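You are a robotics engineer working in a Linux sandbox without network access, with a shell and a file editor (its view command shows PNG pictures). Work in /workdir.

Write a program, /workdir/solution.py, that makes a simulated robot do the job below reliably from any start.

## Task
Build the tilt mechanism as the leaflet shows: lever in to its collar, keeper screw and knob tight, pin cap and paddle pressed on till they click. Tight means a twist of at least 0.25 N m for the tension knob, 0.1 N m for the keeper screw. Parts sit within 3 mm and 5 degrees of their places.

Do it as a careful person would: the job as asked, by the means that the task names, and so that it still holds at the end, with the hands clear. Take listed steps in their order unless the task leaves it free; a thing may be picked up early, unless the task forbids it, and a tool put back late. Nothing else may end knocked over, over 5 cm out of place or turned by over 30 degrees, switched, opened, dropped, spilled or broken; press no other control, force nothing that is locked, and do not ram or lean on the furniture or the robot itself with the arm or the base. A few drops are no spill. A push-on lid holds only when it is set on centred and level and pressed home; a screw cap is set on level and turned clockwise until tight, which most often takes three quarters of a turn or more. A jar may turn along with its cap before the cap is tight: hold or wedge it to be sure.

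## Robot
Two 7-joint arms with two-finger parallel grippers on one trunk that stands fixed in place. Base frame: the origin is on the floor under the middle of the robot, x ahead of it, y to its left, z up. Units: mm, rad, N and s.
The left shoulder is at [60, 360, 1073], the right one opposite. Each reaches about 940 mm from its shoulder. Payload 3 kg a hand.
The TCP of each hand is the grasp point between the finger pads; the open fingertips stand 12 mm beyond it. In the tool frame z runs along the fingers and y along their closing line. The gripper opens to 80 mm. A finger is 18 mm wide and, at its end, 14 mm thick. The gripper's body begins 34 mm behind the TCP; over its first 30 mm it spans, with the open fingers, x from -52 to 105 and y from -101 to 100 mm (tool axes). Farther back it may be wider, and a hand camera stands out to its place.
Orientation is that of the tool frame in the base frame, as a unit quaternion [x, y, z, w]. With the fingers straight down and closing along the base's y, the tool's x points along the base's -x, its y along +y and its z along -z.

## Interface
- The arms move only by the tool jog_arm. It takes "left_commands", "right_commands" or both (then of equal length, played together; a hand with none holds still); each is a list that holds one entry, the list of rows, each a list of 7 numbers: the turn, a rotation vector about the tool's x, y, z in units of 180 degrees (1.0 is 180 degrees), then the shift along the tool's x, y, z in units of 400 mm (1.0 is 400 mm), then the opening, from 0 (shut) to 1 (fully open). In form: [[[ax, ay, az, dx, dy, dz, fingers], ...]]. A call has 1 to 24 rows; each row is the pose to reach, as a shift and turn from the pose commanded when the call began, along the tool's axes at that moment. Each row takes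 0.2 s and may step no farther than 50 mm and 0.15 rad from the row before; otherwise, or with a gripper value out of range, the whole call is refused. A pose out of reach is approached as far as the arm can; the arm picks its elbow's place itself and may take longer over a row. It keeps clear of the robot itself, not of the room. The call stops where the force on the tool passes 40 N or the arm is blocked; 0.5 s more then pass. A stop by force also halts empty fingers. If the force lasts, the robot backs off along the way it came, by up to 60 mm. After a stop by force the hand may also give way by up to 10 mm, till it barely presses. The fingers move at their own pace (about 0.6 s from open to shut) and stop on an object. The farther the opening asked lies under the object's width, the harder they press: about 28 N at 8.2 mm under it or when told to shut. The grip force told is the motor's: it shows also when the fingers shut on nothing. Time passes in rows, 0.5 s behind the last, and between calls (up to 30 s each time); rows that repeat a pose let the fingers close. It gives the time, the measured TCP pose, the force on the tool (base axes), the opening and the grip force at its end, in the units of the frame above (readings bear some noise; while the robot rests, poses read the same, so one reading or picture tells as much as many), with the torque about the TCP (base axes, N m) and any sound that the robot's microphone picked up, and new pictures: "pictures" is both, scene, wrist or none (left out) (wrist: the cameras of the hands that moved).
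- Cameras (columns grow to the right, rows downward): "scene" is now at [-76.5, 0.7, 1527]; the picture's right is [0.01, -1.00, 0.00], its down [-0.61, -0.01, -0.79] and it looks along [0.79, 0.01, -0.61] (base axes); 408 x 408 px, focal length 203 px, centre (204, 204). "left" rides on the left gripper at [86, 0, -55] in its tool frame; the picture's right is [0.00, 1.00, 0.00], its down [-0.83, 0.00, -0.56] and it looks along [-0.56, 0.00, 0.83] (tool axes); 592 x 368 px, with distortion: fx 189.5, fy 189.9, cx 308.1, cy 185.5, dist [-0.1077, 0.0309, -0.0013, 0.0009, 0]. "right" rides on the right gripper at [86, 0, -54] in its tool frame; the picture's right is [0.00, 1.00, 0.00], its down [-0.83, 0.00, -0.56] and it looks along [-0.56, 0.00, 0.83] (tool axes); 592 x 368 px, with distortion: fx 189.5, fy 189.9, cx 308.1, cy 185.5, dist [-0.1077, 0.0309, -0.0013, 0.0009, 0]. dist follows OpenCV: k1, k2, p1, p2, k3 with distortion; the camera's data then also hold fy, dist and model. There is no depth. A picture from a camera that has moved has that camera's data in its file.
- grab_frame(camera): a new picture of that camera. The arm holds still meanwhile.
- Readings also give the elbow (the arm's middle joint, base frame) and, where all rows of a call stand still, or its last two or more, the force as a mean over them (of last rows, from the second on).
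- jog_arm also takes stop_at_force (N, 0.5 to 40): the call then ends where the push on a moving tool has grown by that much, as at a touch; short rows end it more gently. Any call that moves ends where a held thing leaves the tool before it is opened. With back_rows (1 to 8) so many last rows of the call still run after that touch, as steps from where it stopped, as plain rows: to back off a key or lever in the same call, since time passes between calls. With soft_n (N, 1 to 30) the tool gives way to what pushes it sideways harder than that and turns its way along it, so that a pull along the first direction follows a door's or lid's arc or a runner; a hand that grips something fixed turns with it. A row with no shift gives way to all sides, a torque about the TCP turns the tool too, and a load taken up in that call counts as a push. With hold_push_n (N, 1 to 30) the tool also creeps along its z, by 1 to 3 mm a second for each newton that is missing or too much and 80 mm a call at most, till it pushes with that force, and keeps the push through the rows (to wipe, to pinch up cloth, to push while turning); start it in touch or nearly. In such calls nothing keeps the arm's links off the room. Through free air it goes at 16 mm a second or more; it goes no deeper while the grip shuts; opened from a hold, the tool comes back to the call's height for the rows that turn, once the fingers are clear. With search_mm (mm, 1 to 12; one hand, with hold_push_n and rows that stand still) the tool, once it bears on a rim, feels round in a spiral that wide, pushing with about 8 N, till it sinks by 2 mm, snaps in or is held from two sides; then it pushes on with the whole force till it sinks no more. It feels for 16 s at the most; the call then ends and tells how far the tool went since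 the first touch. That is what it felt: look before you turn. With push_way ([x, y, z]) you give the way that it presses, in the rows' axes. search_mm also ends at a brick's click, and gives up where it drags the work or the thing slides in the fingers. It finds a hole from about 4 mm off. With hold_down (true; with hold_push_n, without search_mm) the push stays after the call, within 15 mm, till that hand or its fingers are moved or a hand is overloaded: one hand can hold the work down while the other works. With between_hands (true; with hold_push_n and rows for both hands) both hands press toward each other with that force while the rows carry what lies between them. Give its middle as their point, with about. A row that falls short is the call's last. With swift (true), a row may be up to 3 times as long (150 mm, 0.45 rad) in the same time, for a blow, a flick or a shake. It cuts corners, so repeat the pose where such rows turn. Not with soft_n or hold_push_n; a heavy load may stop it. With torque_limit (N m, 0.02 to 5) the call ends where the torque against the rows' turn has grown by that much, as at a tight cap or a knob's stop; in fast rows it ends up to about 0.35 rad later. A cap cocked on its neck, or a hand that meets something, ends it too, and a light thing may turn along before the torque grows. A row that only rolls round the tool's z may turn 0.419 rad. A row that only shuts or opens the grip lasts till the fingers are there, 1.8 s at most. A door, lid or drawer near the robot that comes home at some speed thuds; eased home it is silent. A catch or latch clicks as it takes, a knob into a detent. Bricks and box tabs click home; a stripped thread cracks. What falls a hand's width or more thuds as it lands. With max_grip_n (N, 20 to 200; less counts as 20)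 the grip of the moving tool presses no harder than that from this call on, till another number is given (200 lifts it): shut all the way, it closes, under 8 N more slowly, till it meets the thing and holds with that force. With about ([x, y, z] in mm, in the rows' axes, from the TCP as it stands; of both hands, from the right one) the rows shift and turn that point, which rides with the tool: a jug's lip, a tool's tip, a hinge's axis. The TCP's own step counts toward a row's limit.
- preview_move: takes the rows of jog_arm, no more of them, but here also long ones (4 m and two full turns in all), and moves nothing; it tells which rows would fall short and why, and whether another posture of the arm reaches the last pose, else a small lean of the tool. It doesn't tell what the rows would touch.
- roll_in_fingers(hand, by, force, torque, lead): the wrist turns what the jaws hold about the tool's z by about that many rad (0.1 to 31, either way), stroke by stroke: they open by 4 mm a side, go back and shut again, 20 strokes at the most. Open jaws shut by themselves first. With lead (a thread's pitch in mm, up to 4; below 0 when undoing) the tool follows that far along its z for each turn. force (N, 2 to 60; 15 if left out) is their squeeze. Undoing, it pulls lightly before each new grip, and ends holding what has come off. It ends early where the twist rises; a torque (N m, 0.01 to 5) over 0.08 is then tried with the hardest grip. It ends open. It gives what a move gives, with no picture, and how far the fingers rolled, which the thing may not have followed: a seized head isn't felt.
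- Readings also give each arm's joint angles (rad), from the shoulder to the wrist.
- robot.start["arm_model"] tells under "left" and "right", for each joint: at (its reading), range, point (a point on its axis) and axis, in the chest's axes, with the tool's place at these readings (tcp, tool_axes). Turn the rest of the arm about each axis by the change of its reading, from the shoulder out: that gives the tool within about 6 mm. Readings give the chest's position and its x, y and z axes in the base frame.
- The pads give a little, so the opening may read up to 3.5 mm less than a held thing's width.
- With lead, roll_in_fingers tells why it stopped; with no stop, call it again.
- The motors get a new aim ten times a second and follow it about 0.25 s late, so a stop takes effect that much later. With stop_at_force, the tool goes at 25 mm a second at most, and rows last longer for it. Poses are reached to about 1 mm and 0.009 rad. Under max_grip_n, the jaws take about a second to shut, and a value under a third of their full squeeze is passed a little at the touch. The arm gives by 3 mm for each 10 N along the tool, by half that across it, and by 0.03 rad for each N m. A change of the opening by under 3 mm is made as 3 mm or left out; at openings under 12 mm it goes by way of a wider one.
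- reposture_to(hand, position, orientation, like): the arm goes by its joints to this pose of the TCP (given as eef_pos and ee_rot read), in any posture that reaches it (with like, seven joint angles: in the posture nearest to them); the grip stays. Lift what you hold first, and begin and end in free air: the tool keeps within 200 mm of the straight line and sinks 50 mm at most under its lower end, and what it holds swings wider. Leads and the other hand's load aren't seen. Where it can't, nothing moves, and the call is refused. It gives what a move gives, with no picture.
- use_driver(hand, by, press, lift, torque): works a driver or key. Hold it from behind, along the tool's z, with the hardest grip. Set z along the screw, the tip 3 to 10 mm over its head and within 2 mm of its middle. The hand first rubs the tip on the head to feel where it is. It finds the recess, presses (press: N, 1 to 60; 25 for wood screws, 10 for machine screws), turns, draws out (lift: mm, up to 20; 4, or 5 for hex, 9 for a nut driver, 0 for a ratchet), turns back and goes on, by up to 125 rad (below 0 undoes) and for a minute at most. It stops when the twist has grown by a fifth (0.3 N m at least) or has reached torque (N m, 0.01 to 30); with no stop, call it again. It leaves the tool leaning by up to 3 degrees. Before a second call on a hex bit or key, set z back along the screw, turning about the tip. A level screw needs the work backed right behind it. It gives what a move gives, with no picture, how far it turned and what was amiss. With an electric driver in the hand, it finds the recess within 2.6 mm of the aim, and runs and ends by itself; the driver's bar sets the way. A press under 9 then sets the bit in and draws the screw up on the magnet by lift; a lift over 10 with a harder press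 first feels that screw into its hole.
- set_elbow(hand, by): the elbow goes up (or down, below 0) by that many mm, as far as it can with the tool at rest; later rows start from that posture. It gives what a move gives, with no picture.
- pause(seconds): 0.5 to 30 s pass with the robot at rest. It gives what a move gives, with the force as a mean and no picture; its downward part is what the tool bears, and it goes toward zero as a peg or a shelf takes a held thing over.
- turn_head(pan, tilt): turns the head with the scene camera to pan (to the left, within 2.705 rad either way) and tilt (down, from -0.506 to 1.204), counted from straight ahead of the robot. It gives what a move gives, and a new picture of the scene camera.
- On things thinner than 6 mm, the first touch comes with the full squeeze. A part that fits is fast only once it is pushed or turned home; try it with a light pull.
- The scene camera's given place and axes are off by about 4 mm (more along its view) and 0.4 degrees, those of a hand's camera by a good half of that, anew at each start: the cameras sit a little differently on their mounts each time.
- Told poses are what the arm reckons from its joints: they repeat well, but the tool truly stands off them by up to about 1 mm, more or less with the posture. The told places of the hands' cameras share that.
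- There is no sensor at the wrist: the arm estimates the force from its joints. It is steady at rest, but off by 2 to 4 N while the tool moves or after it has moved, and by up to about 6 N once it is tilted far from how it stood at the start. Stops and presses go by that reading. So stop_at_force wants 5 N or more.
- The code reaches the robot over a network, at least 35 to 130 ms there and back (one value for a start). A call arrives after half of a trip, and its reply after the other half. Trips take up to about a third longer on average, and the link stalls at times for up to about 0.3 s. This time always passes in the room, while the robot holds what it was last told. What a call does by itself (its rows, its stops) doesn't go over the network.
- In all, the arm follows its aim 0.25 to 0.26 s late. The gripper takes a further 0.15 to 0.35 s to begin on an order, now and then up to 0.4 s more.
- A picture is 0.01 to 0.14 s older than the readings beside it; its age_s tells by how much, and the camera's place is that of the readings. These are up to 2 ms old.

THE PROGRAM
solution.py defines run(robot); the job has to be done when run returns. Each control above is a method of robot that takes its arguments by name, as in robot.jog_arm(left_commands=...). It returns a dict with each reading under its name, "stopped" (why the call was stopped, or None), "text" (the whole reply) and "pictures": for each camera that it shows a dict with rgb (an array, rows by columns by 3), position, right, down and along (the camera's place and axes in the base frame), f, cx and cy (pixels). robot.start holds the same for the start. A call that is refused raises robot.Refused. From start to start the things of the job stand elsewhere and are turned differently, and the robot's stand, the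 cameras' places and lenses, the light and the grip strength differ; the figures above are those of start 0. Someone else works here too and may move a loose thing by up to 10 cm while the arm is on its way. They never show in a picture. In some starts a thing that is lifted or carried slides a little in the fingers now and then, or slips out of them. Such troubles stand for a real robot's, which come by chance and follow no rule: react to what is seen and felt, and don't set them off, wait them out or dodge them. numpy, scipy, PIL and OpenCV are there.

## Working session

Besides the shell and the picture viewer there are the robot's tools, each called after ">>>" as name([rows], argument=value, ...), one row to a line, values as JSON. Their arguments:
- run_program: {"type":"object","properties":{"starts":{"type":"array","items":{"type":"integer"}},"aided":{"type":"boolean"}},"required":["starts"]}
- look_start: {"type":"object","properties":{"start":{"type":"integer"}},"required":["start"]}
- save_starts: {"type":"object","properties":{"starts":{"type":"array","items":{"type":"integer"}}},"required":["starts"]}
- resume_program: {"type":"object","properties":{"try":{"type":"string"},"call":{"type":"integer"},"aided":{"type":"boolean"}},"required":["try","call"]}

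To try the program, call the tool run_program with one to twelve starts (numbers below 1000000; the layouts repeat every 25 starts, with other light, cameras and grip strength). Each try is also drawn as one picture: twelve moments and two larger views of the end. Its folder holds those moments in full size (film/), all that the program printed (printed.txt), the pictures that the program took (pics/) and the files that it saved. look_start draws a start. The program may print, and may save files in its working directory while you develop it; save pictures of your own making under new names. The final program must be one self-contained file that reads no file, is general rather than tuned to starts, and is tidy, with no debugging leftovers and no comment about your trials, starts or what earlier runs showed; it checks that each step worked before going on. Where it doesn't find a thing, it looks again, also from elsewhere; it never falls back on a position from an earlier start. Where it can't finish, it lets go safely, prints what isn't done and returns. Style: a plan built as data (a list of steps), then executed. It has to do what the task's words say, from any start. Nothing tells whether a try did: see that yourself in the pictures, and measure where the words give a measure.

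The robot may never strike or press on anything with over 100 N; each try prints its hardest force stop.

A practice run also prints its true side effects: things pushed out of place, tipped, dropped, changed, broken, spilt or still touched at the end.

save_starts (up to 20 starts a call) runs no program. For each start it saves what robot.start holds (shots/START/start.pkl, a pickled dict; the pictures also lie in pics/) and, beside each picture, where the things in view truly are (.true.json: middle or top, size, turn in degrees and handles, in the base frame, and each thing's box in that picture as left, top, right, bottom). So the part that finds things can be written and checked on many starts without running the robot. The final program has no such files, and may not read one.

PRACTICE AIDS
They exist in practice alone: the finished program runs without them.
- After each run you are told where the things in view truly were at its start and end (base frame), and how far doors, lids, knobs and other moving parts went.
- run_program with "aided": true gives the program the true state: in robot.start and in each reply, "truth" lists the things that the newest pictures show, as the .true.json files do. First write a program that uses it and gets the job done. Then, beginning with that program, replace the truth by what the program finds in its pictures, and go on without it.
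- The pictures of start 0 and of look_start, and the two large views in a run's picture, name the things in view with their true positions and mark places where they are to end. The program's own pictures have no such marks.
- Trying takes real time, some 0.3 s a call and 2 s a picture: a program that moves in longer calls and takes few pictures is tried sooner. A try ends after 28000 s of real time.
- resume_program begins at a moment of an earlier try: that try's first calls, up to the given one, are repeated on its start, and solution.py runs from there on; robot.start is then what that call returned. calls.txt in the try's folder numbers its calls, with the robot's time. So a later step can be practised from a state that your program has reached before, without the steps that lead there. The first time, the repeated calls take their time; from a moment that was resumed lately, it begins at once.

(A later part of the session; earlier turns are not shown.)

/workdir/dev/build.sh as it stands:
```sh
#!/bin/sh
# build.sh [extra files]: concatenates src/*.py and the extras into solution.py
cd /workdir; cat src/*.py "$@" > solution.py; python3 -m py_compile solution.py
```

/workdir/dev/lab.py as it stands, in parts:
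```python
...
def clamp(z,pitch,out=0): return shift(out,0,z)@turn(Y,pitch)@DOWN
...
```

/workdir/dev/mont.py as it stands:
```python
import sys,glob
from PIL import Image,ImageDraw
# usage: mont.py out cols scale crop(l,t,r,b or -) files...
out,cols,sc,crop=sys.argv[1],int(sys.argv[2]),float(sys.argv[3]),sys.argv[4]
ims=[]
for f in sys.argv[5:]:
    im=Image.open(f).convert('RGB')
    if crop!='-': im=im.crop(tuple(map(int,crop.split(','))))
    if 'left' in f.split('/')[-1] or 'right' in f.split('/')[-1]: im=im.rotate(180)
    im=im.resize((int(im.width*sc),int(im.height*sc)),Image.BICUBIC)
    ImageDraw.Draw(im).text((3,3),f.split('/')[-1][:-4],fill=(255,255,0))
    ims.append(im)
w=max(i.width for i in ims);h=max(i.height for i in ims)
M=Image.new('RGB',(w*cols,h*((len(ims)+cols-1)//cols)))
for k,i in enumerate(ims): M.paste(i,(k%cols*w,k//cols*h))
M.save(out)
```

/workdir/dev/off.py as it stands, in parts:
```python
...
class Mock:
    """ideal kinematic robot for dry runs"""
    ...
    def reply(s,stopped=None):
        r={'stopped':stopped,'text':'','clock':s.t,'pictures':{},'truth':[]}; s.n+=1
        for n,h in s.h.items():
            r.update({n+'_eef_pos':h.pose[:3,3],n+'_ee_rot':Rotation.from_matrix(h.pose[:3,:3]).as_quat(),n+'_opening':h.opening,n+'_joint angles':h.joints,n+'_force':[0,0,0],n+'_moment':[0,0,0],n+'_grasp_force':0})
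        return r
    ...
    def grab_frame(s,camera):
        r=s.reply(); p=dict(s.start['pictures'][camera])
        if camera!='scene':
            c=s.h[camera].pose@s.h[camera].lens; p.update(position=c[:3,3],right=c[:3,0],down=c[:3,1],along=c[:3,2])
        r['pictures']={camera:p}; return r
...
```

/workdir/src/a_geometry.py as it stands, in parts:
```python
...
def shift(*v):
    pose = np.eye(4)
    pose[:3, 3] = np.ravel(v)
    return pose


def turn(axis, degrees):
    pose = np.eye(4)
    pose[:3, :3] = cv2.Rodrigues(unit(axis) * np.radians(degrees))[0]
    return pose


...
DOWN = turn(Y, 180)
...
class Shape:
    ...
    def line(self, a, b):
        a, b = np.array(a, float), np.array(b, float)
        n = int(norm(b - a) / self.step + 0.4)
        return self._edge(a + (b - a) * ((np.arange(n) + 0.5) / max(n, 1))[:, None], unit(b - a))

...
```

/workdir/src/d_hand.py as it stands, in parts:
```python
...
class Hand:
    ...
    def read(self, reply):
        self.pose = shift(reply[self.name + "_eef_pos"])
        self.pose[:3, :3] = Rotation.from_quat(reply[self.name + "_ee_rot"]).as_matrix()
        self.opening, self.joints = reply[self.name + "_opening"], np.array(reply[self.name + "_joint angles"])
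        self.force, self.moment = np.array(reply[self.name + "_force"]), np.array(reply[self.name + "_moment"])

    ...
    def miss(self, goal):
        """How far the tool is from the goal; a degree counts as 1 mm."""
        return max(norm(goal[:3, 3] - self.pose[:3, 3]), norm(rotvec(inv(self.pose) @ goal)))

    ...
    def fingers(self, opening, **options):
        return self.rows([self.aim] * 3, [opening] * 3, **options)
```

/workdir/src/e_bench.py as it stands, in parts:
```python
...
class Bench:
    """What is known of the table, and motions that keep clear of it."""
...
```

```bash
cd /workdir; cut -c1-300 runs/025_start19/printed.txt | sed -n '54,72p'; grep -n "heard\|use_driver" runs/025_start19/log.txt | cut -c1-400; ls runs/025_start19/pics/*.png | tail -9 | xargs python3 dev/mont.py tmp/o.png 3 1.1 -; grep -n "" runs/025_start19/calls.txt | tail -48 | cut -d: -f2 | tr '\n' ';'
```

```text
  fit plate [690.29, 150.78, 748.84] [-0.0, -0.0, -9.87] sup 0.82 n 68
paddle [ 0.3  0.5 -1.1] pos [616.   -8.  805.7] F [ 1.6 -0.4 -0.8] M [14.  9. 27.] open 14.0 43.1 | heard: snap | stopped in row 9 (right hand): touch; 
  T plate {'centre': [690.0, 150.0, 790.0], 'yaw': -100.0, 'tilt': 0, 'foot_top_z': [749.0, 831.0]}
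  T paddle in plate [ -46.7 -196.1   48. ] tilt 91 yaw 80.0 [789.0, 805.0] {}
  T lever in plate [-45.7 -69.   50. ] tilt 91 yaw -7.0 [787.0, 811.0] {}
poke 0 1.7340454387182065
touch [ 0.  -0.2 -0.6] pos [653.8 204.4 789.3] F [-1.8  1.3 -1.4] M [ -9. -21.  -9.] open 0.0 30.7 | stopped in row 5 (left hand): touch; 
press 8 -5.709404833259555 3.9052282952723765 [616.3  -7.5 805.4] [653.8 204.4 789.6] None []
press 13 -13.030947666958246 7.798383528890543 [617.2  -7.4 805.3] [653.5 204.5 789.3] None []
press 18 -18.992496346995043 13.307237636345363 [617.6  -7.4 805.3] [654.1 204.2 790.1] None []
press 23 -21.51714523983355 17.687656188553568 [618.   -7.6 805.3] [655.2 204.2 790.4] None []
press 28 -27.80188569447338 23.51092988505924 [618.3  -7.5 805.1] [655.  204.2 791. ] None []
press 32 -32.94611753224275 28.7432340253607 [618.4  -7.3 804.6] [654.9 204.1 791.2] None []
press 36 -33.61143589169143 31.765568859747045 [618.9  -6.8 803.4] [654.7 203.9 790.8] None []
[ 3.4  2.9 -2.4]
  T plate {'centre': [684.0, 142.0, 790.0], 'yaw': -96.0, 'tilt': 1, 'foot_top_z': [745.0, 835.0]}
  T paddle in plate [ -46.8 -196.    47. ] tilt 92 yaw 62.0 [783.0, 802.0] {}
  T lever in plate [-46.  -69.2  52. ] tilt 92 yaw 2.0 [782.0, 812.0] {}
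pick gas lift 23 0.895126900299209
17:636.1 left use_driver {'hand': 'left', 'by': 60, 'press': 10, 'lift': 4, 'torque': 0.3} | turned: 10.158
18:692.4 left use_driver {'hand': 'left', 'by': 60, 'press': 10, 'lift': 4, 'torque': 0.3} | turned: 15.935
19:730.1 left use_driver {'hand': 'left', 'by': 60, 'press': 10, 'lift': 4, 'torque': 0.3} | turned: 11.711 | stopped: the twist has grown
45:789.8 right jog_arm {'stop_at_force': 6} | right joints allow a turn about the tool's z of: [3.316, -3.316] | heard: snap | stopped in row 9 (right hand): the force on the tool changed by as much as was asked; the commanded pose now lies on the row's line, as far along as the tool got
271 776.4 s jog_arm;272 777.1 s jog_arm;273 777.2 s grab_frame;274 779.8 s jog_arm;275 781.3 s jog_arm;276 782.5 s jog_arm;277 785.3 s jog_arm;278 787.2 s jog_arm;279 787.3 s grab_frame;280 789.8 s jog_arm;281 789.8 s grab_frame;282 789.9 s grab_frame;283 794.0 s jog_arm;284 796.7 s jog_arm;285 798.5 s jog_arm;286 799.5 s jog_arm;287 800.4 s jog_arm;288 801.4 s jog_arm;289 802.3 s jog_arm;290 803.3 s jog_arm;291 804.2 s jog_arm;292 805.2 s jog_arm;293 806.0 s jog_arm;294 807.3 s jog_arm;295 809.5 s jog_arm;296 809.5 s grab_frame;297 809.6 s grab_frame;298 810.5 s jog_arm;299 814.3 s jog_arm;300 817.5 s jog_arm;301 819.8 s jog_arm;302 820.7 s jog_arm;303 820.8 s grab_frame;304 823.4 s jog_arm;305 825.4 s jog_arm;306 826.6 s jog_arm;307 829.7 s jog_arm;308 835.0 s jog_arm;309 836.4 s jog_arm;310 837.5 s jog_arm;311 837.6 s grab_frame;312 839.2 s pause;313 839.2 s grab_frame;314 840.8 s jog_arm;315 842.4 s jog_arm;316 845.3 s jog_arm;317 845.4 s grab_frame;318 845.4 s grab_frame;
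```

View /workdir/tmp/o.png

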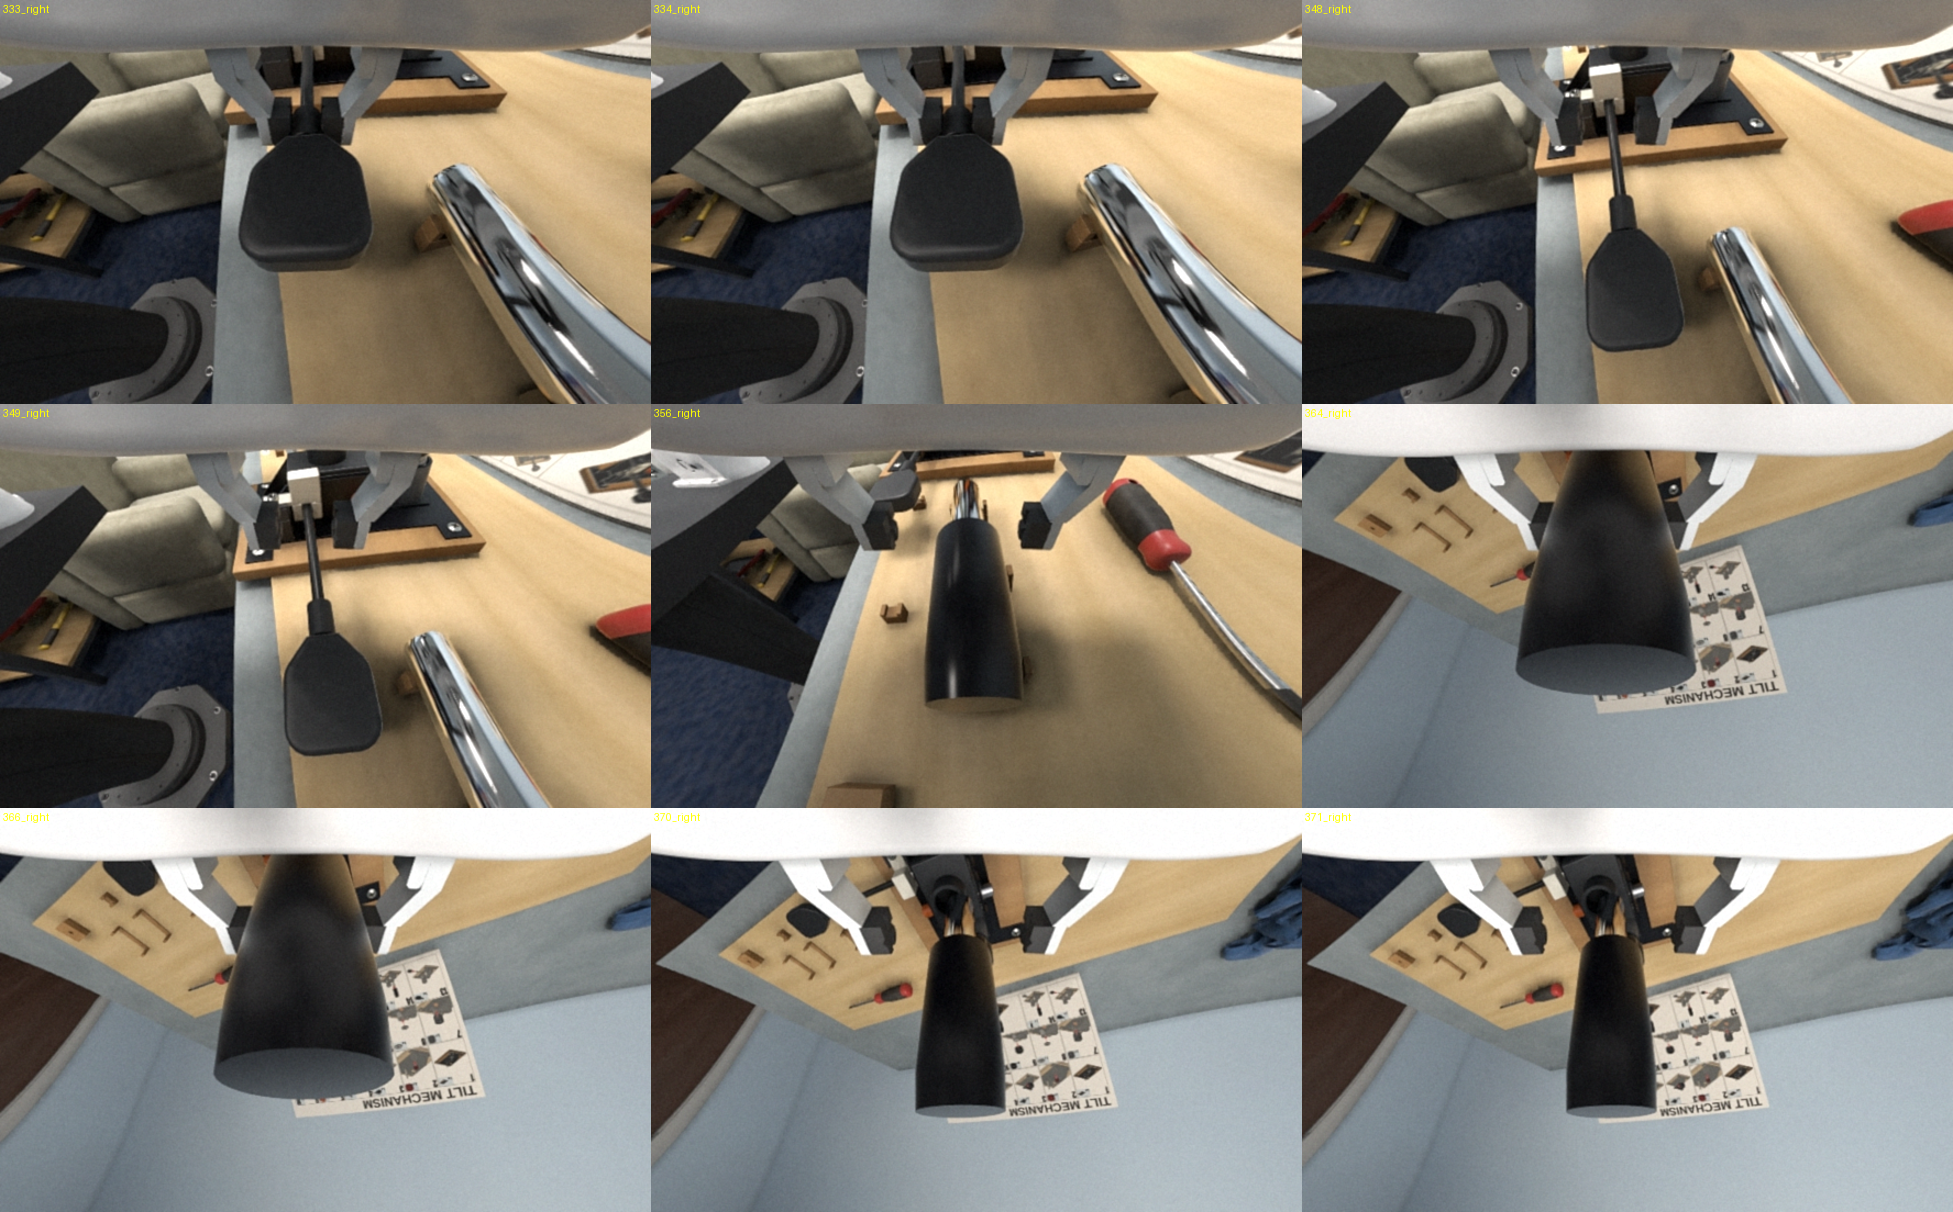

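```bash
cd /workdir
cat > dev/exp12.py <<'E'

def run(robot):
    B=Bench(robot); L,R=B.hands; out=[]
    def snap(h):
        r=robot.grab_frame(camera=h.name); out.append(dict(hand=h.name,pic=r['pictures'][h.name],pose=h.pose,opening=h.opening,truth=r.get('truth')))
    for h,places in ((L,((630,170),(740,200),(750,440),(630,460))),(R,((630,-70),(740,-100),(750,-340),(630,-360)))):
        for k,(x,y) in enumerate(places):
            r=h.line(shift(x,y,925)@turn(Y,0 if x<700 else 12)@DOWN); snap(h); print(h.name,round(h.miss(h.aim),1),r['stopped'])
        r=h.fingers(0); print('grip',r[h.name+'_grasp_force'])
    pickle.dump(out,open('survey.pkl','wb'))
E
dev/build.sh dev/lab.py dev/exp12.py; python3 -c "
exec(open('dev/off.py').read()); exec(open('dev/exp12.py').read()); run(Mock(3))"; rm -f survey.pkl
```

```text
left 0.0 None
left 0.0 None
left 0.0 None
left 0.0 None
grip 0
right 0.0 None
right 0.0 None
right 0.0 None
right 0.0 None
grip 0
```

>>> run_program(starts=[0,1,2,3,4,5,6,7,8,9,10,11], aided=true)

```text
start 0: the program ran to its end; ended at 18 s after 18 calls; force stops 0; side effects: none; picture: runs/026_start0/film.png
truly, at the start (base frame, mm): mechanism plate middle [790.0, 40.0, 790.0], turned -90.0 degrees; rubber stop middle [793.0, 190.0, 756.0], turned -55.0 degrees; rocker housing middle [883.0, 233.0, 787.0], turned 175.0 degrees; pivot pin middle [626.0, 321.0, 763.0], turned -180.0 degrees; tension spring middle [742.0, 238.0, 769.0], turned -172.0 degrees; spring sleeve middle [668.0, 465.0, 764.0], turned -113.0 degrees; spring washer middle [755.0, 325.0, 758.0], turned -90.0 degrees; height lever middle [621.0, -190.0, 763.0], turned -180.0 degrees; lever keeper middle [678.0, -375.0, 769.0], turned 100.0 degrees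; short gas lift middle [682.0, -240.0, 777.0], turned 0.0 degrees; pin cap middle [793.0, -341.0, 757.0], turned -54.0 degrees; tension knob middle [799.0, 399.0, 770.0], turned 126.0 degrees; keeper screw middle [626.0, -462.0, 744.0], turned 16.0 degrees; height paddle middle [763.0, -249.0, 757.0], turned 97.0 degrees
truly, at the end (base frame, mm): mechanism plate middle [790.0, 40.0, 790.0], turned -90.0 degrees; rubber stop middle [793.0, 190.0, 756.0], turned -55.0 degrees; rocker housing middle [883.0, 233.0, 787.0], turned 175.0 degrees; pivot pin middle [626.0, 321.0, 763.0], turned -180.0 degrees; tension spring middle [742.0, 238.0, 769.0], turned -172.0 degrees; spring sleeve middle [668.0, 465.0, 764.0], turned -113.0 degrees; spring washer middle [755.0, 325.0, 758.0], turned -90.0 degrees; height lever middle [621.0, -190.0, 763.0], turned -180.0 degrees; lever keeper middle [678.0, -375.0, 769.0], turned 100.0 degrees; short gas lift middle [682.0, -240.0, 777.0], turned 0.0 degrees; pin cap middle [793.0, -341.0, 757.0], turned -54.0 degrees; tension knob middle [799.0, 399.0, 770.0], turned 126.0 degrees; keeper screw middle [626.0, -462.0, 744.0], turned 16.0 degrees; height paddle middle [763.0, -249.0, 757.0], turned 97.0 degrees; cross screwdriver middle [835.0, -250.0, 764.0], turned -90.0 degrees; blue work t-shirt middle [922.0, 577.0, 784.0], its own corners (two of the hem, then the upper outer ends) [[930.0, 483.0, 743.0], [904.0, 587.0, 742.0], [1048.0, 496.0, 752.0], [863.0, 508.0, 741.0]], the middle of its top edge [954.0, 686.0, 744.0], 12% lying open
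left 0.5 None
left 0.8 None
left 0.3 None
left 0.5 None
grip 22.5
right 0.3 None
right 0.4 None
right 0.2 None
right 0.4 None
grip 21.7

start 1: the program ran to its end; ended at 20 s after 18 calls; force stops 0; side effects: none; picture: runs/026_start1/film.png
truly, at the start (base frame, mm): mechanism plate middle [787.0, 156.0, 790.0], turned -91.0 degrees; rubber stop middle [672.0, 409.0, 756.0], turned 87.0 degrees; rocker housing middle [745.0, 308.0, 787.0], turned -94.0 degrees; pivot pin middle [628.0, 440.0, 763.0], turned 179.0 degrees; tension spring middle [833.0, 404.0, 769.0], turned -6.0 degrees; spring sleeve middle [731.0, 504.0, 767.0], turned -91.0 degrees; spring washer middle [757.0, 442.0, 758.0], turned -91.0 degrees; height lever middle [614.0, -71.0, 763.0], turned 179.0 degrees; lever keeper middle [735.0, -237.0, 769.0], turned -179.0 degrees; short gas lift middle [674.0, -122.0, 777.0], turned -1.0 degrees; pin cap middle [697.0, -251.0, 757.0], turned -127.0 degrees; tension knob middle [573.0, 552.0, 765.0], turned -74.0 degrees; keeper screw middle [664.0, -312.0, 753.0], turned 12.0 degrees; height paddle middle [755.0, -132.0, 757.0], turned 93.0 degrees; cross screwdriver middle [827.0, -135.0, 764.0], turned -91.0 degrees; mechanism parts board middle [756.0, 117.0, 757.0], turned -91.0 degrees
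truly, at the end (base frame, mm): mechanism plate middle [787.0, 156.0, 790.0], turned -91.0 degrees; rubber stop middle [672.0, 409.0, 756.0], turned 87.0 degrees; rocker housing middle [745.0, 308.0, 787.0], turned -94.0 degrees; pivot pin middle [628.0, 440.0, 763.0], turned 179.0 degrees; tension spring middle [833.0, 404.0, 769.0], turned -6.0 degrees; spring sleeve middle [731.0, 504.0, 767.0], turned -91.0 degrees; spring washer middle [757.0, 442.0, 758.0], turned -91.0 degrees; height lever middle [614.0, -71.0, 763.0], turned 179.0 degrees; lever keeper middle [735.0, -237.0, 769.0], turned -179.0 degrees; short gas lift middle [674.0, -122.0, 777.0], turned -1.0 degrees; pin cap middle [697.0, -251.0, 757.0], turned -127.0 degrees; tension knob middle [573.0, 552.0, 765.0], turned -74.0 degrees; keeper screw middle [664.0, -312.0, 753.0], turned 12.0 degrees; height paddle middle [755.0, -132.0, 757.0], turned 93.0 degrees; cross screwdriver middle [827.0, -135.0, 764.0], turned -91.0 degrees; blue work t-shirt middle [922.0, 677.0, 784.0], its own corners (two of the hem, then the upper outer ends) [[930.0, 583.0, 743.0], [904.0, 687.0, 742.0], [1048.0, 596.0, 752.0], [863.0, 608.0, 741.0]], the middle of its top edge [954.0, 786.0, 744.0], 12% lying open
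left 0.5 None
left 0.6 None
left 1.1 None
left 1.0 None
grip 30.5
right 0.5 None
right 1.0 None
right 0.7 None
right 0.8 None
grip 30.1

start 2: the program ran to its end; ended at 18 s after 18 calls; force stops 0; side effects: none; picture: runs/026_start2/film.png
truly, at the start (base frame, mm): mechanism plate middle [798.0, 141.0, 790.0], turned -89.0 degrees; rubber stop middle [837.0, 315.0, 756.0], turned -48.0 degrees; rocker housing middle [701.0, 299.0, 787.0], turned -89.0 degrees; pivot pin middle [630.0, 419.0, 763.0], turned -179.0 degrees; tension spring middle [845.0, 413.0, 769.0], turned -106.0 degrees; spring sleeve middle [703.0, 543.0, 767.0], turned -46.0 degrees; spring washer middle [759.0, 425.0, 758.0], turned -89.0 degrees; height lever middle [632.0, -92.0, 763.0], turned -179.0 degrees; lever keeper middle [740.0, 9.0, 769.0], turned -149.0 degrees; short gas lift middle [694.0, -141.0, 777.0], turned 1.0 degrees; pin cap middle [732.0, -282.0, 757.0], turned 96.0 degrees; tension knob middle [788.0, 497.0, 770.0], turned -55.0 degrees; keeper screw middle [614.0, -334.0, 753.0], turned 26.0 degrees; height paddle middle [775.0, -149.0, 757.0], turned 95.0 degrees; mechanism parts board middle [769.0, 100.0, 757.0], turned -89.0 degrees; cross screwdriver middle [847.0, -149.0, 764.0], turned -89.0 degrees
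truly, at the end (base frame, mm): mechanism plate middle [798.0, 141.0, 790.0], turned -89.0 degrees; rocker housing middle [701.0, 299.0, 787.0], turned -89.0 degrees; pivot pin middle [630.0, 419.0, 763.0], turned -179.0 degrees; tension spring middle [845.0, 413.0, 769.0], turned -106.0 degrees; spring sleeve middle [703.0, 543.0, 767.0], turned -46.0 degrees; spring washer middle [759.0, 425.0, 758.0], turned -89.0 degrees; height lever middle [632.0, -92.0, 763.0], turned -179.0 degrees; lever keeper middle [740.0, 9.0, 769.0], turned -149.0 degrees; short gas lift middle [694.0, -141.0, 777.0], turned 1.0 degrees; pin cap middle [732.0, -282.0, 757.0], turned 96.0 degrees; tension knob middle [788.0, 497.0, 770.0], turned -55.0 degrees; keeper screw middle [614.0, -334.0, 753.0], turned 26.0 degrees; height paddle middle [775.0, -149.0, 757.0], turned 95.0 degrees; cross screwdriver middle [847.0, -149.0, 764.0], turned -89.0 degrees; blue work t-shirt middle [922.0, 677.0, 784.0], its own corners (two of the hem, then the upper outer ends) [[930.0, 583.0, 743.0], [904.0, 687.0, 742.0], [1048.0, 596.0, 752.0], [863.0, 608.0, 741.0]], the middle of its top edge [954.0, 786.0, 744.0], 12% lying open; mechanism parts board middle [769.0, 100.0, 757.0], turned -89.0 degrees
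left 0.5 None
left 0.8 None
left 0.4 None
left 0.6 None
grip 18.2
right 0.5 None
right 0.8 None
right 0.5 None
right 0.4 None
grip 23.0

start 3: the program ran to its end; ended at 18 s after 18 calls; force stops 0; side effects: none; picture: runs/026_start3/film.png
truly, at the start (base frame, mm): mechanism plate middle [778.0, 61.0, 790.0], turned 86.0 degrees; rubber stop middle [829.0, 363.0, 756.0], turned 136.0 degrees; rocker housing middle [701.0, 205.0, 787.0], turned -91.0 degrees; pivot pin middle [634.0, 327.0, 763.0], turned 179.0 degrees; tension spring middle [823.0, 274.0, 769.0], turned -175.0 degrees; spring sleeve middle [854.0, 440.0, 767.0], turned 24.0 degrees; spring washer middle [763.0, 328.0, 758.0], turned -91.0 degrees; height lever middle [619.0, -184.0, 763.0], turned 179.0 degrees; lever keeper middle [721.0, -398.0, 769.0], turned -110.0 degrees; short gas lift middle [679.0, -235.0, 777.0], turned -1.0 degrees; pin cap middle [750.0, -346.0, 757.0], turned -91.0 degrees; tension knob middle [617.0, 430.0, 770.0], turned -41.0 degrees; keeper screw middle [552.0, -212.0, 744.0], turned -31.0 degrees; height paddle middle [760.0, -246.0, 757.0], turned 92.0 degrees; cross screwdriver middle [832.0, -248.0, 764.0], turned -91.0 degrees; mechanism parts board middle [762.0, 3.0, 757.0], turned -91.0 degrees
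truly, at the end (base frame, mm): mechanism plate middle [778.0, 61.0, 790.0], turned 86.0 degrees; rubber stop middle [829.0, 363.0, 756.0], turned 136.0 degrees; rocker housing middle [701.0, 205.0, 787.0], turned -91.0 degrees; pivot pin middle [634.0, 327.0, 763.0], turned 179.0 degrees; tension spring middle [823.0, 274.0, 769.0], turned -175.0 degrees; spring sleeve middle [854.0, 440.0, 767.0], turned 24.0 degrees; spring washer middle [763.0, 328.0, 758.0], turned -91.0 degrees; height lever middle [619.0, -184.0, 763.0], turned 179.0 degrees; lever keeper middle [721.0, -398.0, 769.0], turned -110.0 degrees; short gas lift middle [679.0, -235.0, 777.0], turned -1.0 degrees; pin cap middle [750.0, -346.0, 757.0], turned -91.0 degrees; tension knob middle [617.0, 430.0, 770.0], turned -41.0 degrees; keeper screw middle [552.0, -212.0, 744.0], turned -31.0 degrees; height paddle middle [760.0, -246.0, 757.0], turned 92.0 degrees; cross screwdriver middle [832.0, -248.0, 764.0], turned -91.0 degrees; blue work t-shirt middle [922.0, 577.0, 784.0], its own corners (two of the hem, then the upper outer ends) [[930.0, 483.0, 743.0], [904.0, 587.0, 742.0], [1048.0, 496.0, 752.0], [863.0, 508.0, 741.0]], the middle of its top edge [954.0, 686.0, 744.0], 12% lying open
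left 0.7 None
left 0.7 None
left 0.6 None
left 0.9 None
grip 19.8
right 0.4 None
right 0.5 None
right 1.3 None
right 0.5 None
grip 19.4

start 4: the program ran to its end; ended at 22 s after 18 calls; force stops 0; side effects: none; picture: runs/026_start4/film.png
truly, at the start (base frame, mm): mechanism plate middle [797.0, 143.0, 790.0], turned -89.0 degrees; rubber stop middle [677.0, 261.0, 756.0], turned -46.0 degrees; rocker housing middle [711.0, 320.0, 787.0], turned -89.0 degrees; pivot pin middle [627.0, 421.0, 763.0], turned -179.0 degrees; tension spring middle [823.0, 278.0, 769.0], turned -116.0 degrees; spring sleeve middle [801.0, 515.0, 767.0], turned -76.0 degrees; spring washer middle [756.0, 427.0, 758.0], turned -89.0 degrees; height lever middle [632.0, -90.0, 763.0], turned -179.0 degrees; lever keeper middle [713.0, -304.0, 769.0], turned -89.0 degrees; short gas lift middle [695.0, -139.0, 777.0], turned 1.0 degrees; pin cap middle [815.0, -296.0, 757.0], turned 156.0 degrees; tension knob middle [601.0, 508.0, 770.0], turned -87.0 degrees; height paddle middle [776.0, -146.0, 757.0], turned 95.0 degrees; cross screwdriver middle [848.0, -146.0, 764.0], turned -89.0 degrees
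truly, at the end (base frame, mm): mechanism plate middle [797.0, 143.0, 790.0], turned -89.0 degrees; rubber stop middle [677.0, 261.0, 756.0], turned -46.0 degrees; rocker housing middle [711.0, 320.0, 787.0], turned -89.0 degrees; pivot pin middle [627.0, 421.0, 763.0], turned -179.0 degrees; tension spring middle [823.0, 278.0, 769.0], turned -116.0 degrees; spring sleeve middle [801.0, 515.0, 767.0], turned -76.0 degrees; spring washer middle [756.0, 427.0, 758.0], turned -89.0 degrees; height lever middle [632.0, -90.0, 763.0], turned -179.0 degrees; lever keeper middle [713.0, -304.0, 769.0], turned -89.0 degrees; short gas lift middle [695.0, -139.0, 777.0], turned 1.0 degrees; pin cap middle [815.0, -296.0, 757.0], turned 156.0 degrees; tension knob middle [601.0, 508.0, 770.0], turned -87.0 degrees; keeper screw middle [776.0, -359.0, 748.0], turned -107.0 degrees; height paddle middle [776.0, -146.0, 757.0], turned 95.0 degrees; cross screwdriver middle [848.0, -146.0, 764.0], turned -89.0 degrees; blue work t-shirt middle [922.0, 677.0, 784.0], its own corners (two of the hem, then the upper outer ends) [[930.0, 583.0, 743.0], [904.0, 687.0, 742.0], [1048.0, 596.0, 752.0], [863.0, 608.0, 741.0]], the middle of its top edge [954.0, 786.0, 744.0], 12% lying open
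left 1.0 None
left 0.9 None
left 0.9 None
left 0.6 None
grip 21.2
right 0.6 None
right 0.3 None
right 0.5 None
right 0.3 None
grip 20.9

start 5: the program ran to its end; ended at 17 s after 18 calls; force stops 0; side effects: none; picture: runs/026_start5/film.png
truly, at the start (base frame, mm): mechanism plate middle [801.0, 56.0, 790.0], turned 90.0 degrees; rubber stop middle [872.0, 332.0, 756.0], turned 140.0 degrees; rocker housing middle [704.0, 193.0, 787.0], turned -91.0 degrees; pivot pin middle [636.0, 315.0, 763.0], turned 179.0 degrees; tension spring middle [890.0, 245.0, 769.0], turned -18.0 degrees; spring sleeve middle [611.0, 455.0, 764.0], turned -32.0 degrees; spring washer middle [765.0, 317.0, 758.0], turned -91.0 degrees; height lever middle [625.0, -196.0, 763.0], turned 179.0 degrees; lever keeper middle [737.0, -393.0, 769.0], turned -27.0 degrees; short gas lift middle [686.0, -247.0, 777.0], turned 0.0 degrees; pin cap middle [780.0, -404.0, 757.0], turned -160.0 degrees; tension knob middle [764.0, 434.0, 770.0], turned -114.0 degrees; keeper screw middle [617.0, -352.0, 753.0], turned 146.0 degrees; height paddle middle [767.0, -257.0, 757.0], turned 94.0 degrees; cross screwdriver middle [839.0, -259.0, 764.0], turned -91.0 degrees; mechanism parts board middle [767.0, -8.0, 757.0], turned -91.0 degrees
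truly, at the end (base frame, mm): mechanism plate middle [801.0, 56.0, 790.0], turned 90.0 degrees; rubber stop middle [872.0, 332.0, 756.0], turned 140.0 degrees; rocker housing middle [704.0, 193.0, 787.0], turned -91.0 degrees; pivot pin middle [636.0, 315.0, 763.0], turned 179.0 degrees; tension spring middle [890.0, 245.0, 769.0], turned -18.0 degrees; spring sleeve middle [611.0, 455.0, 764.0], turned -32.0 degrees; spring washer middle [765.0, 317.0, 758.0], turned -91.0 degrees; height lever middle [625.0, -196.0, 763.0], turned 179.0 degrees; lever keeper middle [737.0, -393.0, 769.0], turned -27.0 degrees; short gas lift middle [686.0, -247.0, 777.0], turned 0.0 degrees; pin cap middle [780.0, -404.0, 757.0], turned -160.0 degrees; tension knob middle [764.0, 434.0, 770.0], turned -114.0 degrees; keeper screw middle [617.0, -352.0, 753.0], turned 146.0 degrees; height paddle middle [767.0, -257.0, 757.0], turned 94.0 degrees; cross screwdriver middle [839.0, -259.0, 764.0], turned -91.0 degrees; blue work t-shirt middle [922.0, 577.0, 784.0], its own corners (two of the hem, then the upper outer ends) [[930.0, 483.0, 743.0], [904.0, 587.0, 742.0], [1048.0, 496.0, 752.0], [863.0, 508.0, 741.0]], the middle of its top edge [954.0, 686.0, 744.0], 12% lying open
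left 0.5 None
left 0.7 None
left 0.8 None
left 0.4 None
grip 22.5
right 0.7 None
right 0.4 None
right 0.8 None
right 0.3 None
grip 23.9

start 6: the program ran to its end; ended at 20 s after 18 calls; force stops 0; side effects: none; picture: runs/026_start6/film.png
truly, at the start (base frame, mm): mechanism plate middle [790.0, 90.0, 790.0], turned -90.0 degrees; rubber stop middle [666.0, 316.0, 756.0], turned -2.0 degrees; rocker housing middle [695.0, 250.0, 787.0], turned -90.0 degrees; pivot pin middle [626.0, 371.0, 763.0], turned -180.0 degrees; tension spring middle [805.0, 368.0, 769.0], turned -98.0 degrees; spring sleeve middle [839.0, 483.0, 767.0], turned 41.0 degrees; spring washer middle [755.0, 375.0, 758.0], turned -90.0 degrees; height lever middle [621.0, -140.0, 763.0], turned -180.0 degrees; lever keeper middle [793.0, -112.0, 769.0], turned 176.0 degrees; short gas lift middle [682.0, -190.0, 777.0], turned 0.0 degrees; pin cap middle [780.0, -302.0, 757.0], turned 22.0 degrees; tension knob middle [662.0, 516.0, 765.0], turned 74.0 degrees; keeper screw middle [577.0, -279.0, 744.0], turned 148.0 degrees; height paddle middle [763.0, -199.0, 757.0], turned 94.0 degrees; cross screwdriver middle [835.0, -200.0, 764.0], turned -90.0 degrees; mechanism parts board middle [760.0, 50.0, 757.0], turned -90.0 degrees
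truly, at the end (base frame, mm): mechanism plate middle [790.0, 90.0, 790.0], turned -90.0 degrees; rubber stop middle [666.0, 316.0, 756.0], turned -2.0 degrees; rocker housing middle [695.0, 250.0, 787.0], turned -90.0 degrees; pivot pin middle [626.0, 371.0, 763.0], turned -180.0 degrees; tension spring middle [805.0, 368.0, 769.0], turned -98.0 degrees; spring sleeve middle [839.0, 483.0, 767.0], turned 41.0 degrees; spring washer middle [755.0, 375.0, 758.0], turned -90.0 degrees; height lever middle [621.0, -140.0, 763.0], turned -180.0 degrees; lever keeper middle [793.0, -112.0, 769.0], turned 176.0 degrees; short gas lift middle [682.0, -190.0, 777.0], turned 0.0 degrees; pin cap middle [780.0, -302.0, 757.0], turned 22.0 degrees; tension knob middle [662.0, 516.0, 765.0], turned 74.0 degrees; keeper screw middle [577.0, -279.0, 744.0], turned 148.0 degrees; height paddle middle [763.0, -199.0, 757.0], turned 94.0 degrees; cross screwdriver middle [835.0, -200.0, 764.0], turned -90.0 degrees; blue work t-shirt middle [922.0, 627.0, 784.0], its own corners (two of the hem, then the upper outer ends) [[930.0, 533.0, 743.0], [904.0, 637.0, 742.0], [1048.0, 546.0, 752.0], [863.0, 558.0, 741.0]], the middle of its top edge [954.0, 736.0, 744.0], 12% lying open
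left 0.8 None
left 0.9 None
left 1.4 None
left 0.8 None
grip 18.3
right 0.2 None
right 0.9 None
right 0.4 None
right 0.3 None
grip 18.7

start 7: the program ran to its end; ended at 18 s after 18 calls; force stops 0; side effects: none; picture: runs/026_start7/film.png
truly, at the start (base frame, mm): mechanism plate middle [790.0, 40.0, 790.0], turned -90.0 degrees; rubber stop middle [875.0, 160.0, 756.0], turned -20.0 degrees; rocker housing middle [728.0, 210.0, 787.0], turned -120.0 degrees; pivot pin middle [626.0, 321.0, 763.0], turned -180.0 degrees; tension spring middle [685.0, 328.0, 769.0], turned -90.0 degrees; spring sleeve middle [650.0, 423.0, 767.0], turned -44.0 degrees; spring washer middle [755.0, 325.0, 758.0], turned -90.0 degrees; height lever middle [621.0, -190.0, 763.0], turned -180.0 degrees; lever keeper middle [694.0, -386.0, 769.0], turned 63.0 degrees; short gas lift middle [682.0, -240.0, 777.0], turned 0.0 degrees; pin cap middle [766.0, -178.0, 757.0], turned 175.0 degrees; tension knob middle [847.0, 422.0, 770.0], turned -44.0 degrees; keeper screw middle [702.0, -436.0, 753.0], turned 141.0 degrees; height paddle middle [763.0, -249.0, 757.0], turned 94.0 degrees; cross screwdriver middle [835.0, -250.0, 764.0], turned -90.0 degrees; mechanism parts board middle [760.0, 0.0, 757.0], turned -90.0 degrees
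truly, at the end (base frame, mm): mechanism plate middle [790.0, 40.0, 790.0], turned -90.0 degrees; rubber stop middle [875.0, 160.0, 756.0], turned -20.0 degrees; rocker housing middle [728.0, 210.0, 787.0], turned -120.0 degrees; pivot pin middle [626.0, 321.0, 763.0], turned -180.0 degrees; tension spring middle [685.0, 328.0, 769.0], turned -90.0 degrees; spring sleeve middle [650.0, 423.0, 767.0], turned -44.0 degrees; spring washer middle [755.0, 325.0, 758.0], turned -90.0 degrees; height lever middle [621.0, -190.0, 763.0], turned -180.0 degrees; lever keeper middle [694.0, -386.0, 769.0], turned 63.0 degrees; short gas lift middle [682.0, -240.0, 777.0], turned 0.0 degrees; pin cap middle [766.0, -178.0, 757.0], turned 175.0 degrees; tension knob middle [847.0, 422.0, 770.0], turned -44.0 degrees; keeper screw middle [702.0, -436.0, 753.0], turned 141.0 degrees; height paddle middle [763.0, -249.0, 757.0], turned 94.0 degrees; cross screwdriver middle [835.0, -250.0, 764.0], turned -90.0 degrees; blue work t-shirt middle [922.0, 577.0, 784.0], its own corners (two of the hem, then the upper outer ends) [[930.0, 483.0, 743.0], [904.0, 587.0, 742.0], [1048.0, 496.0, 752.0], [863.0, 508.0, 741.0]], the middle of its top edge [954.0, 686.0, 744.0], 12% lying open
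left 0.4 None
left 1.3 None
left 0.8 None
left 0.9 None
grip 24.1
right 0.4 None
right 0.9 None
right 0.5 None
right 0.9 None
grip 23.2

start 8: the program ran to its end; ended at 19 s after 18 calls; force stops 0; side effects: none; picture: runs/026_start8/film.png
truly, at the start (base frame, mm): mechanism plate middle [822.0, 128.0, 790.0], turned -91.0 degrees; rubber stop middle [822.0, 295.0, 756.0], turned -95.0 degrees; rocker housing middle [695.0, 300.0, 787.0], turned -90.0 degrees; pivot pin middle [626.0, 421.0, 763.0], turned -180.0 degrees; tension spring middle [836.0, 383.0, 769.0], turned 147.0 degrees; spring sleeve middle [633.0, 523.0, 767.0], turned 38.0 degrees; spring washer middle [755.0, 425.0, 758.0], turned -90.0 degrees; height lever middle [621.0, -90.0, 763.0], turned -180.0 degrees; lever keeper middle [688.0, -281.0, 769.0], turned 87.0 degrees; short gas lift middle [682.0, -140.0, 777.0], turned 0.0 degrees; pin cap middle [775.0, -82.0, 757.0], turned -156.0 degrees; tension knob middle [762.0, 538.0, 770.0], turned 33.0 degrees; height paddle middle [763.0, -149.0, 757.0], turned 96.0 degrees; cross screwdriver middle [835.0, -150.0, 764.0], turned -90.0 degrees; mechanism parts board middle [760.0, 100.0, 757.0], turned -90.0 degrees
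truly, at the end (base frame, mm): mechanism plate middle [822.0, 128.0, 790.0], turned -91.0 degrees; rubber stop middle [822.0, 295.0, 756.0], turned -95.0 degrees; rocker housing middle [695.0, 300.0, 787.0], turned -90.0 degrees; pivot pin middle [626.0, 421.0, 763.0], turned -180.0 degrees; tension spring middle [836.0, 383.0, 769.0], turned 147.0 degrees; spring sleeve middle [633.0, 523.0, 767.0], turned 38.0 degrees; spring washer middle [755.0, 425.0, 758.0], turned -90.0 degrees; height lever middle [621.0, -90.0, 763.0], turned -180.0 degrees; lever keeper middle [688.0, -281.0, 769.0], turned 87.0 degrees; short gas lift middle [682.0, -140.0, 777.0], turned 0.0 degrees; pin cap middle [775.0, -82.0, 757.0], turned -156.0 degrees; tension knob middle [762.0, 538.0, 770.0], turned 33.0 degrees; height paddle middle [763.0, -149.0, 757.0], turned 96.0 degrees; cross screwdriver middle [835.0, -150.0, 764.0], turned -90.0 degrees; blue work t-shirt middle [922.0, 677.0, 784.0], its own corners (two of the hem, then the upper outer ends) [[930.0, 583.0, 743.0], [904.0, 687.0, 742.0], [1048.0, 596.0, 752.0], [863.0, 608.0, 741.0]], the middle of its top edge [954.0, 786.0, 744.0], 12% lying open; mechanism parts board middle [760.0, 100.0, 757.0], turned -90.0 degrees
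left 0.9 None
left 0.9 None
left 0.9 None
left 0.7 None
grip 24.9
right 0.4 None
right 0.5 None
right 0.6 None
right 1.0 None
grip 25.3

start 9: the program ran to its end; ended at 18 s after 18 calls; force stops 0; side effects: none; picture: runs/026_start9/film.png
truly, at the start (base frame, mm): mechanism plate middle [790.0, 90.0, 790.0], turned -90.0 degrees; rubber stop middle [687.0, 220.0, 756.0], turned -64.0 degrees; rocker housing middle [858.0, 242.0, 787.0], turned -96.0 degrees; pivot pin middle [626.0, 371.0, 763.0], turned -180.0 degrees; tension spring middle [810.0, 378.0, 769.0], turned 109.0 degrees; spring sleeve middle [576.0, 263.0, 765.0], turned -79.0 degrees; spring washer middle [755.0, 375.0, 758.0], turned -90.0 degrees; height lever middle [621.0, -140.0, 763.0], turned -180.0 degrees; lever keeper middle [687.0, -321.0, 769.0], turned 103.0 degrees; short gas lift middle [682.0, -190.0, 777.0], turned 0.0 degrees; pin cap middle [787.0, -136.0, 757.0], turned -179.0 degrees; tension knob middle [787.0, 462.0, 770.0], turned -113.0 degrees; keeper screw middle [616.0, -390.0, 753.0], turned -169.0 degrees; height paddle middle [763.0, -199.0, 757.0], turned 96.0 degrees; mechanism parts board middle [760.0, 50.0, 757.0], turned -90.0 degrees
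truly, at the end (base frame, mm): mechanism plate middle [790.0, 90.0, 790.0], turned -90.0 degrees; rubber stop middle [687.0, 220.0, 756.0], turned -64.0 degrees; rocker housing middle [858.0, 242.0, 787.0], turned -96.0 degrees; pivot pin middle [626.0, 371.0, 763.0], turned -180.0 degrees; tension spring middle [810.0, 378.0, 769.0], turned 109.0 degrees; spring sleeve middle [576.0, 263.0, 765.0], turned -79.0 degrees; spring washer middle [755.0, 375.0, 758.0], turned -90.0 degrees; height lever middle [621.0, -140.0, 763.0], turned -180.0 degrees; lever keeper middle [687.0, -321.0, 769.0], turned 103.0 degrees; short gas lift middle [682.0, -190.0, 777.0], turned 0.0 degrees; pin cap middle [787.0, -136.0, 757.0], turned -179.0 degrees; tension knob middle [787.0, 462.0, 770.0], turned -113.0 degrees; keeper screw middle [616.0, -390.0, 753.0], turned -169.0 degrees; height paddle middle [763.0, -199.0, 757.0], turned 96.0 degrees; cross screwdriver middle [835.0, -200.0, 764.0], turned -90.0 degrees; blue work t-shirt middle [922.0, 627.0, 784.0], its own corners (two of the hem, then the upper outer ends) [[930.0, 533.0, 743.0], [904.0, 637.0, 742.0], [1048.0, 546.0, 752.0], [863.0, 558.0, 741.0]], the middle of its top edge [954.0, 736.0, 744.0], 12% lying open
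left 0.5 None
left 0.5 None
left 0.6 None
left 0.8 None
grip 25.6
right 0.2 None
right 0.5 None
right 0.4 None
right 0.4 None
grip 24.9

start 10: the program ran to its end; ended at 17 s after 18 calls; force stops 0; side effects: none; picture: runs/026_start10/film.png
truly, at the start (base frame, mm): mechanism plate middle [838.0, 19.0, 790.0], turned -170.0 degrees; rubber stop middle [656.0, 120.0, 756.0], turned -17.0 degrees; rocker housing middle [695.0, 200.0, 787.0], turned -90.0 degrees; pivot pin middle [626.0, 321.0, 763.0], turned -180.0 degrees; tension spring middle [820.0, 357.0, 769.0], turned 137.0 degrees; spring sleeve middle [672.0, 445.0, 767.0], turned 139.0 degrees; spring washer middle [755.0, 325.0, 758.0], turned -90.0 degrees; height lever middle [621.0, -190.0, 763.0], turned -180.0 degrees; lever keeper middle [765.0, -408.0, 769.0], turned -44.0 degrees; short gas lift middle [682.0, -240.0, 777.0], turned 0.0 degrees; pin cap middle [781.0, -342.0, 757.0], turned -54.0 degrees; tension knob middle [753.0, 405.0, 770.0], turned -90.0 degrees; keeper screw middle [572.0, -258.0, 744.0], turned 90.0 degrees; height paddle middle [763.0, -249.0, 757.0], turned 97.0 degrees; cross screwdriver middle [835.0, -250.0, 764.0], turned -90.0 degrees
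truly, at the end (base frame, mm): mechanism plate middle [838.0, 19.0, 790.0], turned -170.0 degrees; rubber stop middle [656.0, 120.0, 756.0], turned -17.0 degrees; rocker housing middle [695.0, 200.0, 787.0], turned -90.0 degrees; pivot pin middle [626.0, 321.0, 763.0], turned -180.0 degrees; tension spring middle [820.0, 357.0, 769.0], turned 137.0 degrees; spring sleeve middle [672.0, 445.0, 767.0], turned 139.0 degrees; spring washer middle [755.0, 325.0, 758.0], turned -90.0 degrees; height lever middle [621.0, -190.0, 763.0], turned -180.0 degrees; lever keeper middle [765.0, -408.0, 769.0], turned -44.0 degrees; short gas lift middle [682.0, -240.0, 777.0], turned 0.0 degrees; pin cap middle [781.0, -342.0, 757.0], turned -54.0 degrees; tension knob middle [753.0, 405.0, 770.0], turned -90.0 degrees; keeper screw middle [572.0, -258.0, 744.0], turned 90.0 degrees; height paddle middle [763.0, -249.0, 757.0], turned 97.0 degrees; cross screwdriver middle [835.0, -250.0, 764.0], turned -90.0 degrees; blue work t-shirt middle [922.0, 577.0, 784.0], its own corners (two of the hem, then the upper outer ends) [[930.0, 483.0, 743.0], [904.0, 587.0, 742.0], [1048.0, 496.0, 752.0], [863.0, 508.0, 741.0]], the middle of its top edge [954.0, 686.0, 744.0], 12% lying open
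left 0.9 None
left 0.7 None
left 1.0 None
left 0.4 None
grip 22.1
right 0.4 None
right 0.3 None
right 0.5 None
right 0.4 None
grip 21.9

start 11: the program ran to its end; ended at 19 s after 18 calls; force stops 0; side effects: none; picture: runs/026_start11/film.png
truly, at the start (base frame, mm): mechanism plate middle [855.0, 19.0, 790.0], turned 176.0 degrees; rubber stop middle [703.0, 32.0, 756.0], turned 122.0 degrees; rocker housing middle [656.0, 186.0, 787.0], turned -102.0 degrees; pivot pin middle [626.0, 321.0, 763.0], turned -180.0 degrees; tension spring middle [818.0, 260.0, 769.0], turned 159.0 degrees; spring sleeve middle [714.0, 437.0, 767.0], turned 169.0 degrees; spring washer middle [755.0, 325.0, 758.0], turned -90.0 degrees; height lever middle [621.0, -190.0, 763.0], turned -180.0 degrees; lever keeper middle [770.0, -401.0, 769.0], turned 139.0 degrees; short gas lift middle [682.0, -240.0, 777.0], turned 1.0 degrees; pin cap middle [793.0, -318.0, 757.0], turned 147.0 degrees; tension knob middle [851.0, 419.0, 770.0], turned -132.0 degrees; keeper screw middle [704.0, -443.0, 753.0], turned 60.0 degrees; height paddle middle [763.0, -249.0, 757.0], turned 98.0 degrees; cross screwdriver middle [835.0, -250.0, 764.0], turned -90.0 degrees; mechanism parts board middle [760.0, 0.0, 757.0], turned -90.0 degrees
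truly, at the end (base frame, mm): mechanism plate middle [855.0, 19.0, 790.0], turned 176.0 degrees; rubber stop middle [703.0, 32.0, 756.0], turned 122.0 degrees; rocker housing middle [656.0, 186.0, 787.0], turned -102.0 degrees; pivot pin middle [626.0, 321.0, 763.0], turned -180.0 degrees; tension spring middle [818.0, 260.0, 769.0], turned 159.0 degrees; spring sleeve middle [714.0, 437.0, 767.0], turned 169.0 degrees; spring washer middle [755.0, 325.0, 758.0], turned -90.0 degrees; height lever middle [621.0, -190.0, 763.0], turned -180.0 degrees; lever keeper middle [770.0, -401.0, 769.0], turned 139.0 degrees; short gas lift middle [682.0, -240.0, 777.0], turned 1.0 degrees; pin cap middle [793.0, -318.0, 757.0], turned 147.0 degrees; tension knob middle [851.0, 419.0, 770.0], turned -132.0 degrees; keeper screw middle [704.0, -443.0, 753.0], turned 60.0 degrees; height paddle middle [763.0, -249.0, 757.0], turned 98.0 degrees; cross screwdriver middle [835.0, -250.0, 764.0], turned -90.0 degrees; blue work t-shirt middle [922.0, 577.0, 784.0], its own corners (two of the hem, then the upper outer ends) [[930.0, 483.0, 743.0], [904.0, 587.0, 742.0], [1048.0, 496.0, 752.0], [863.0, 508.0, 741.0]], the middle of its top edge [954.0, 686.0, 744.0], 12% lying open
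left 0.3 None
left 0.9 None
left 0.5 None
left 0.6 None
grip 32.2
right 0.7 None
right 0.8 None
right 0.6 None
right 0.8 None
grip 29.7
```

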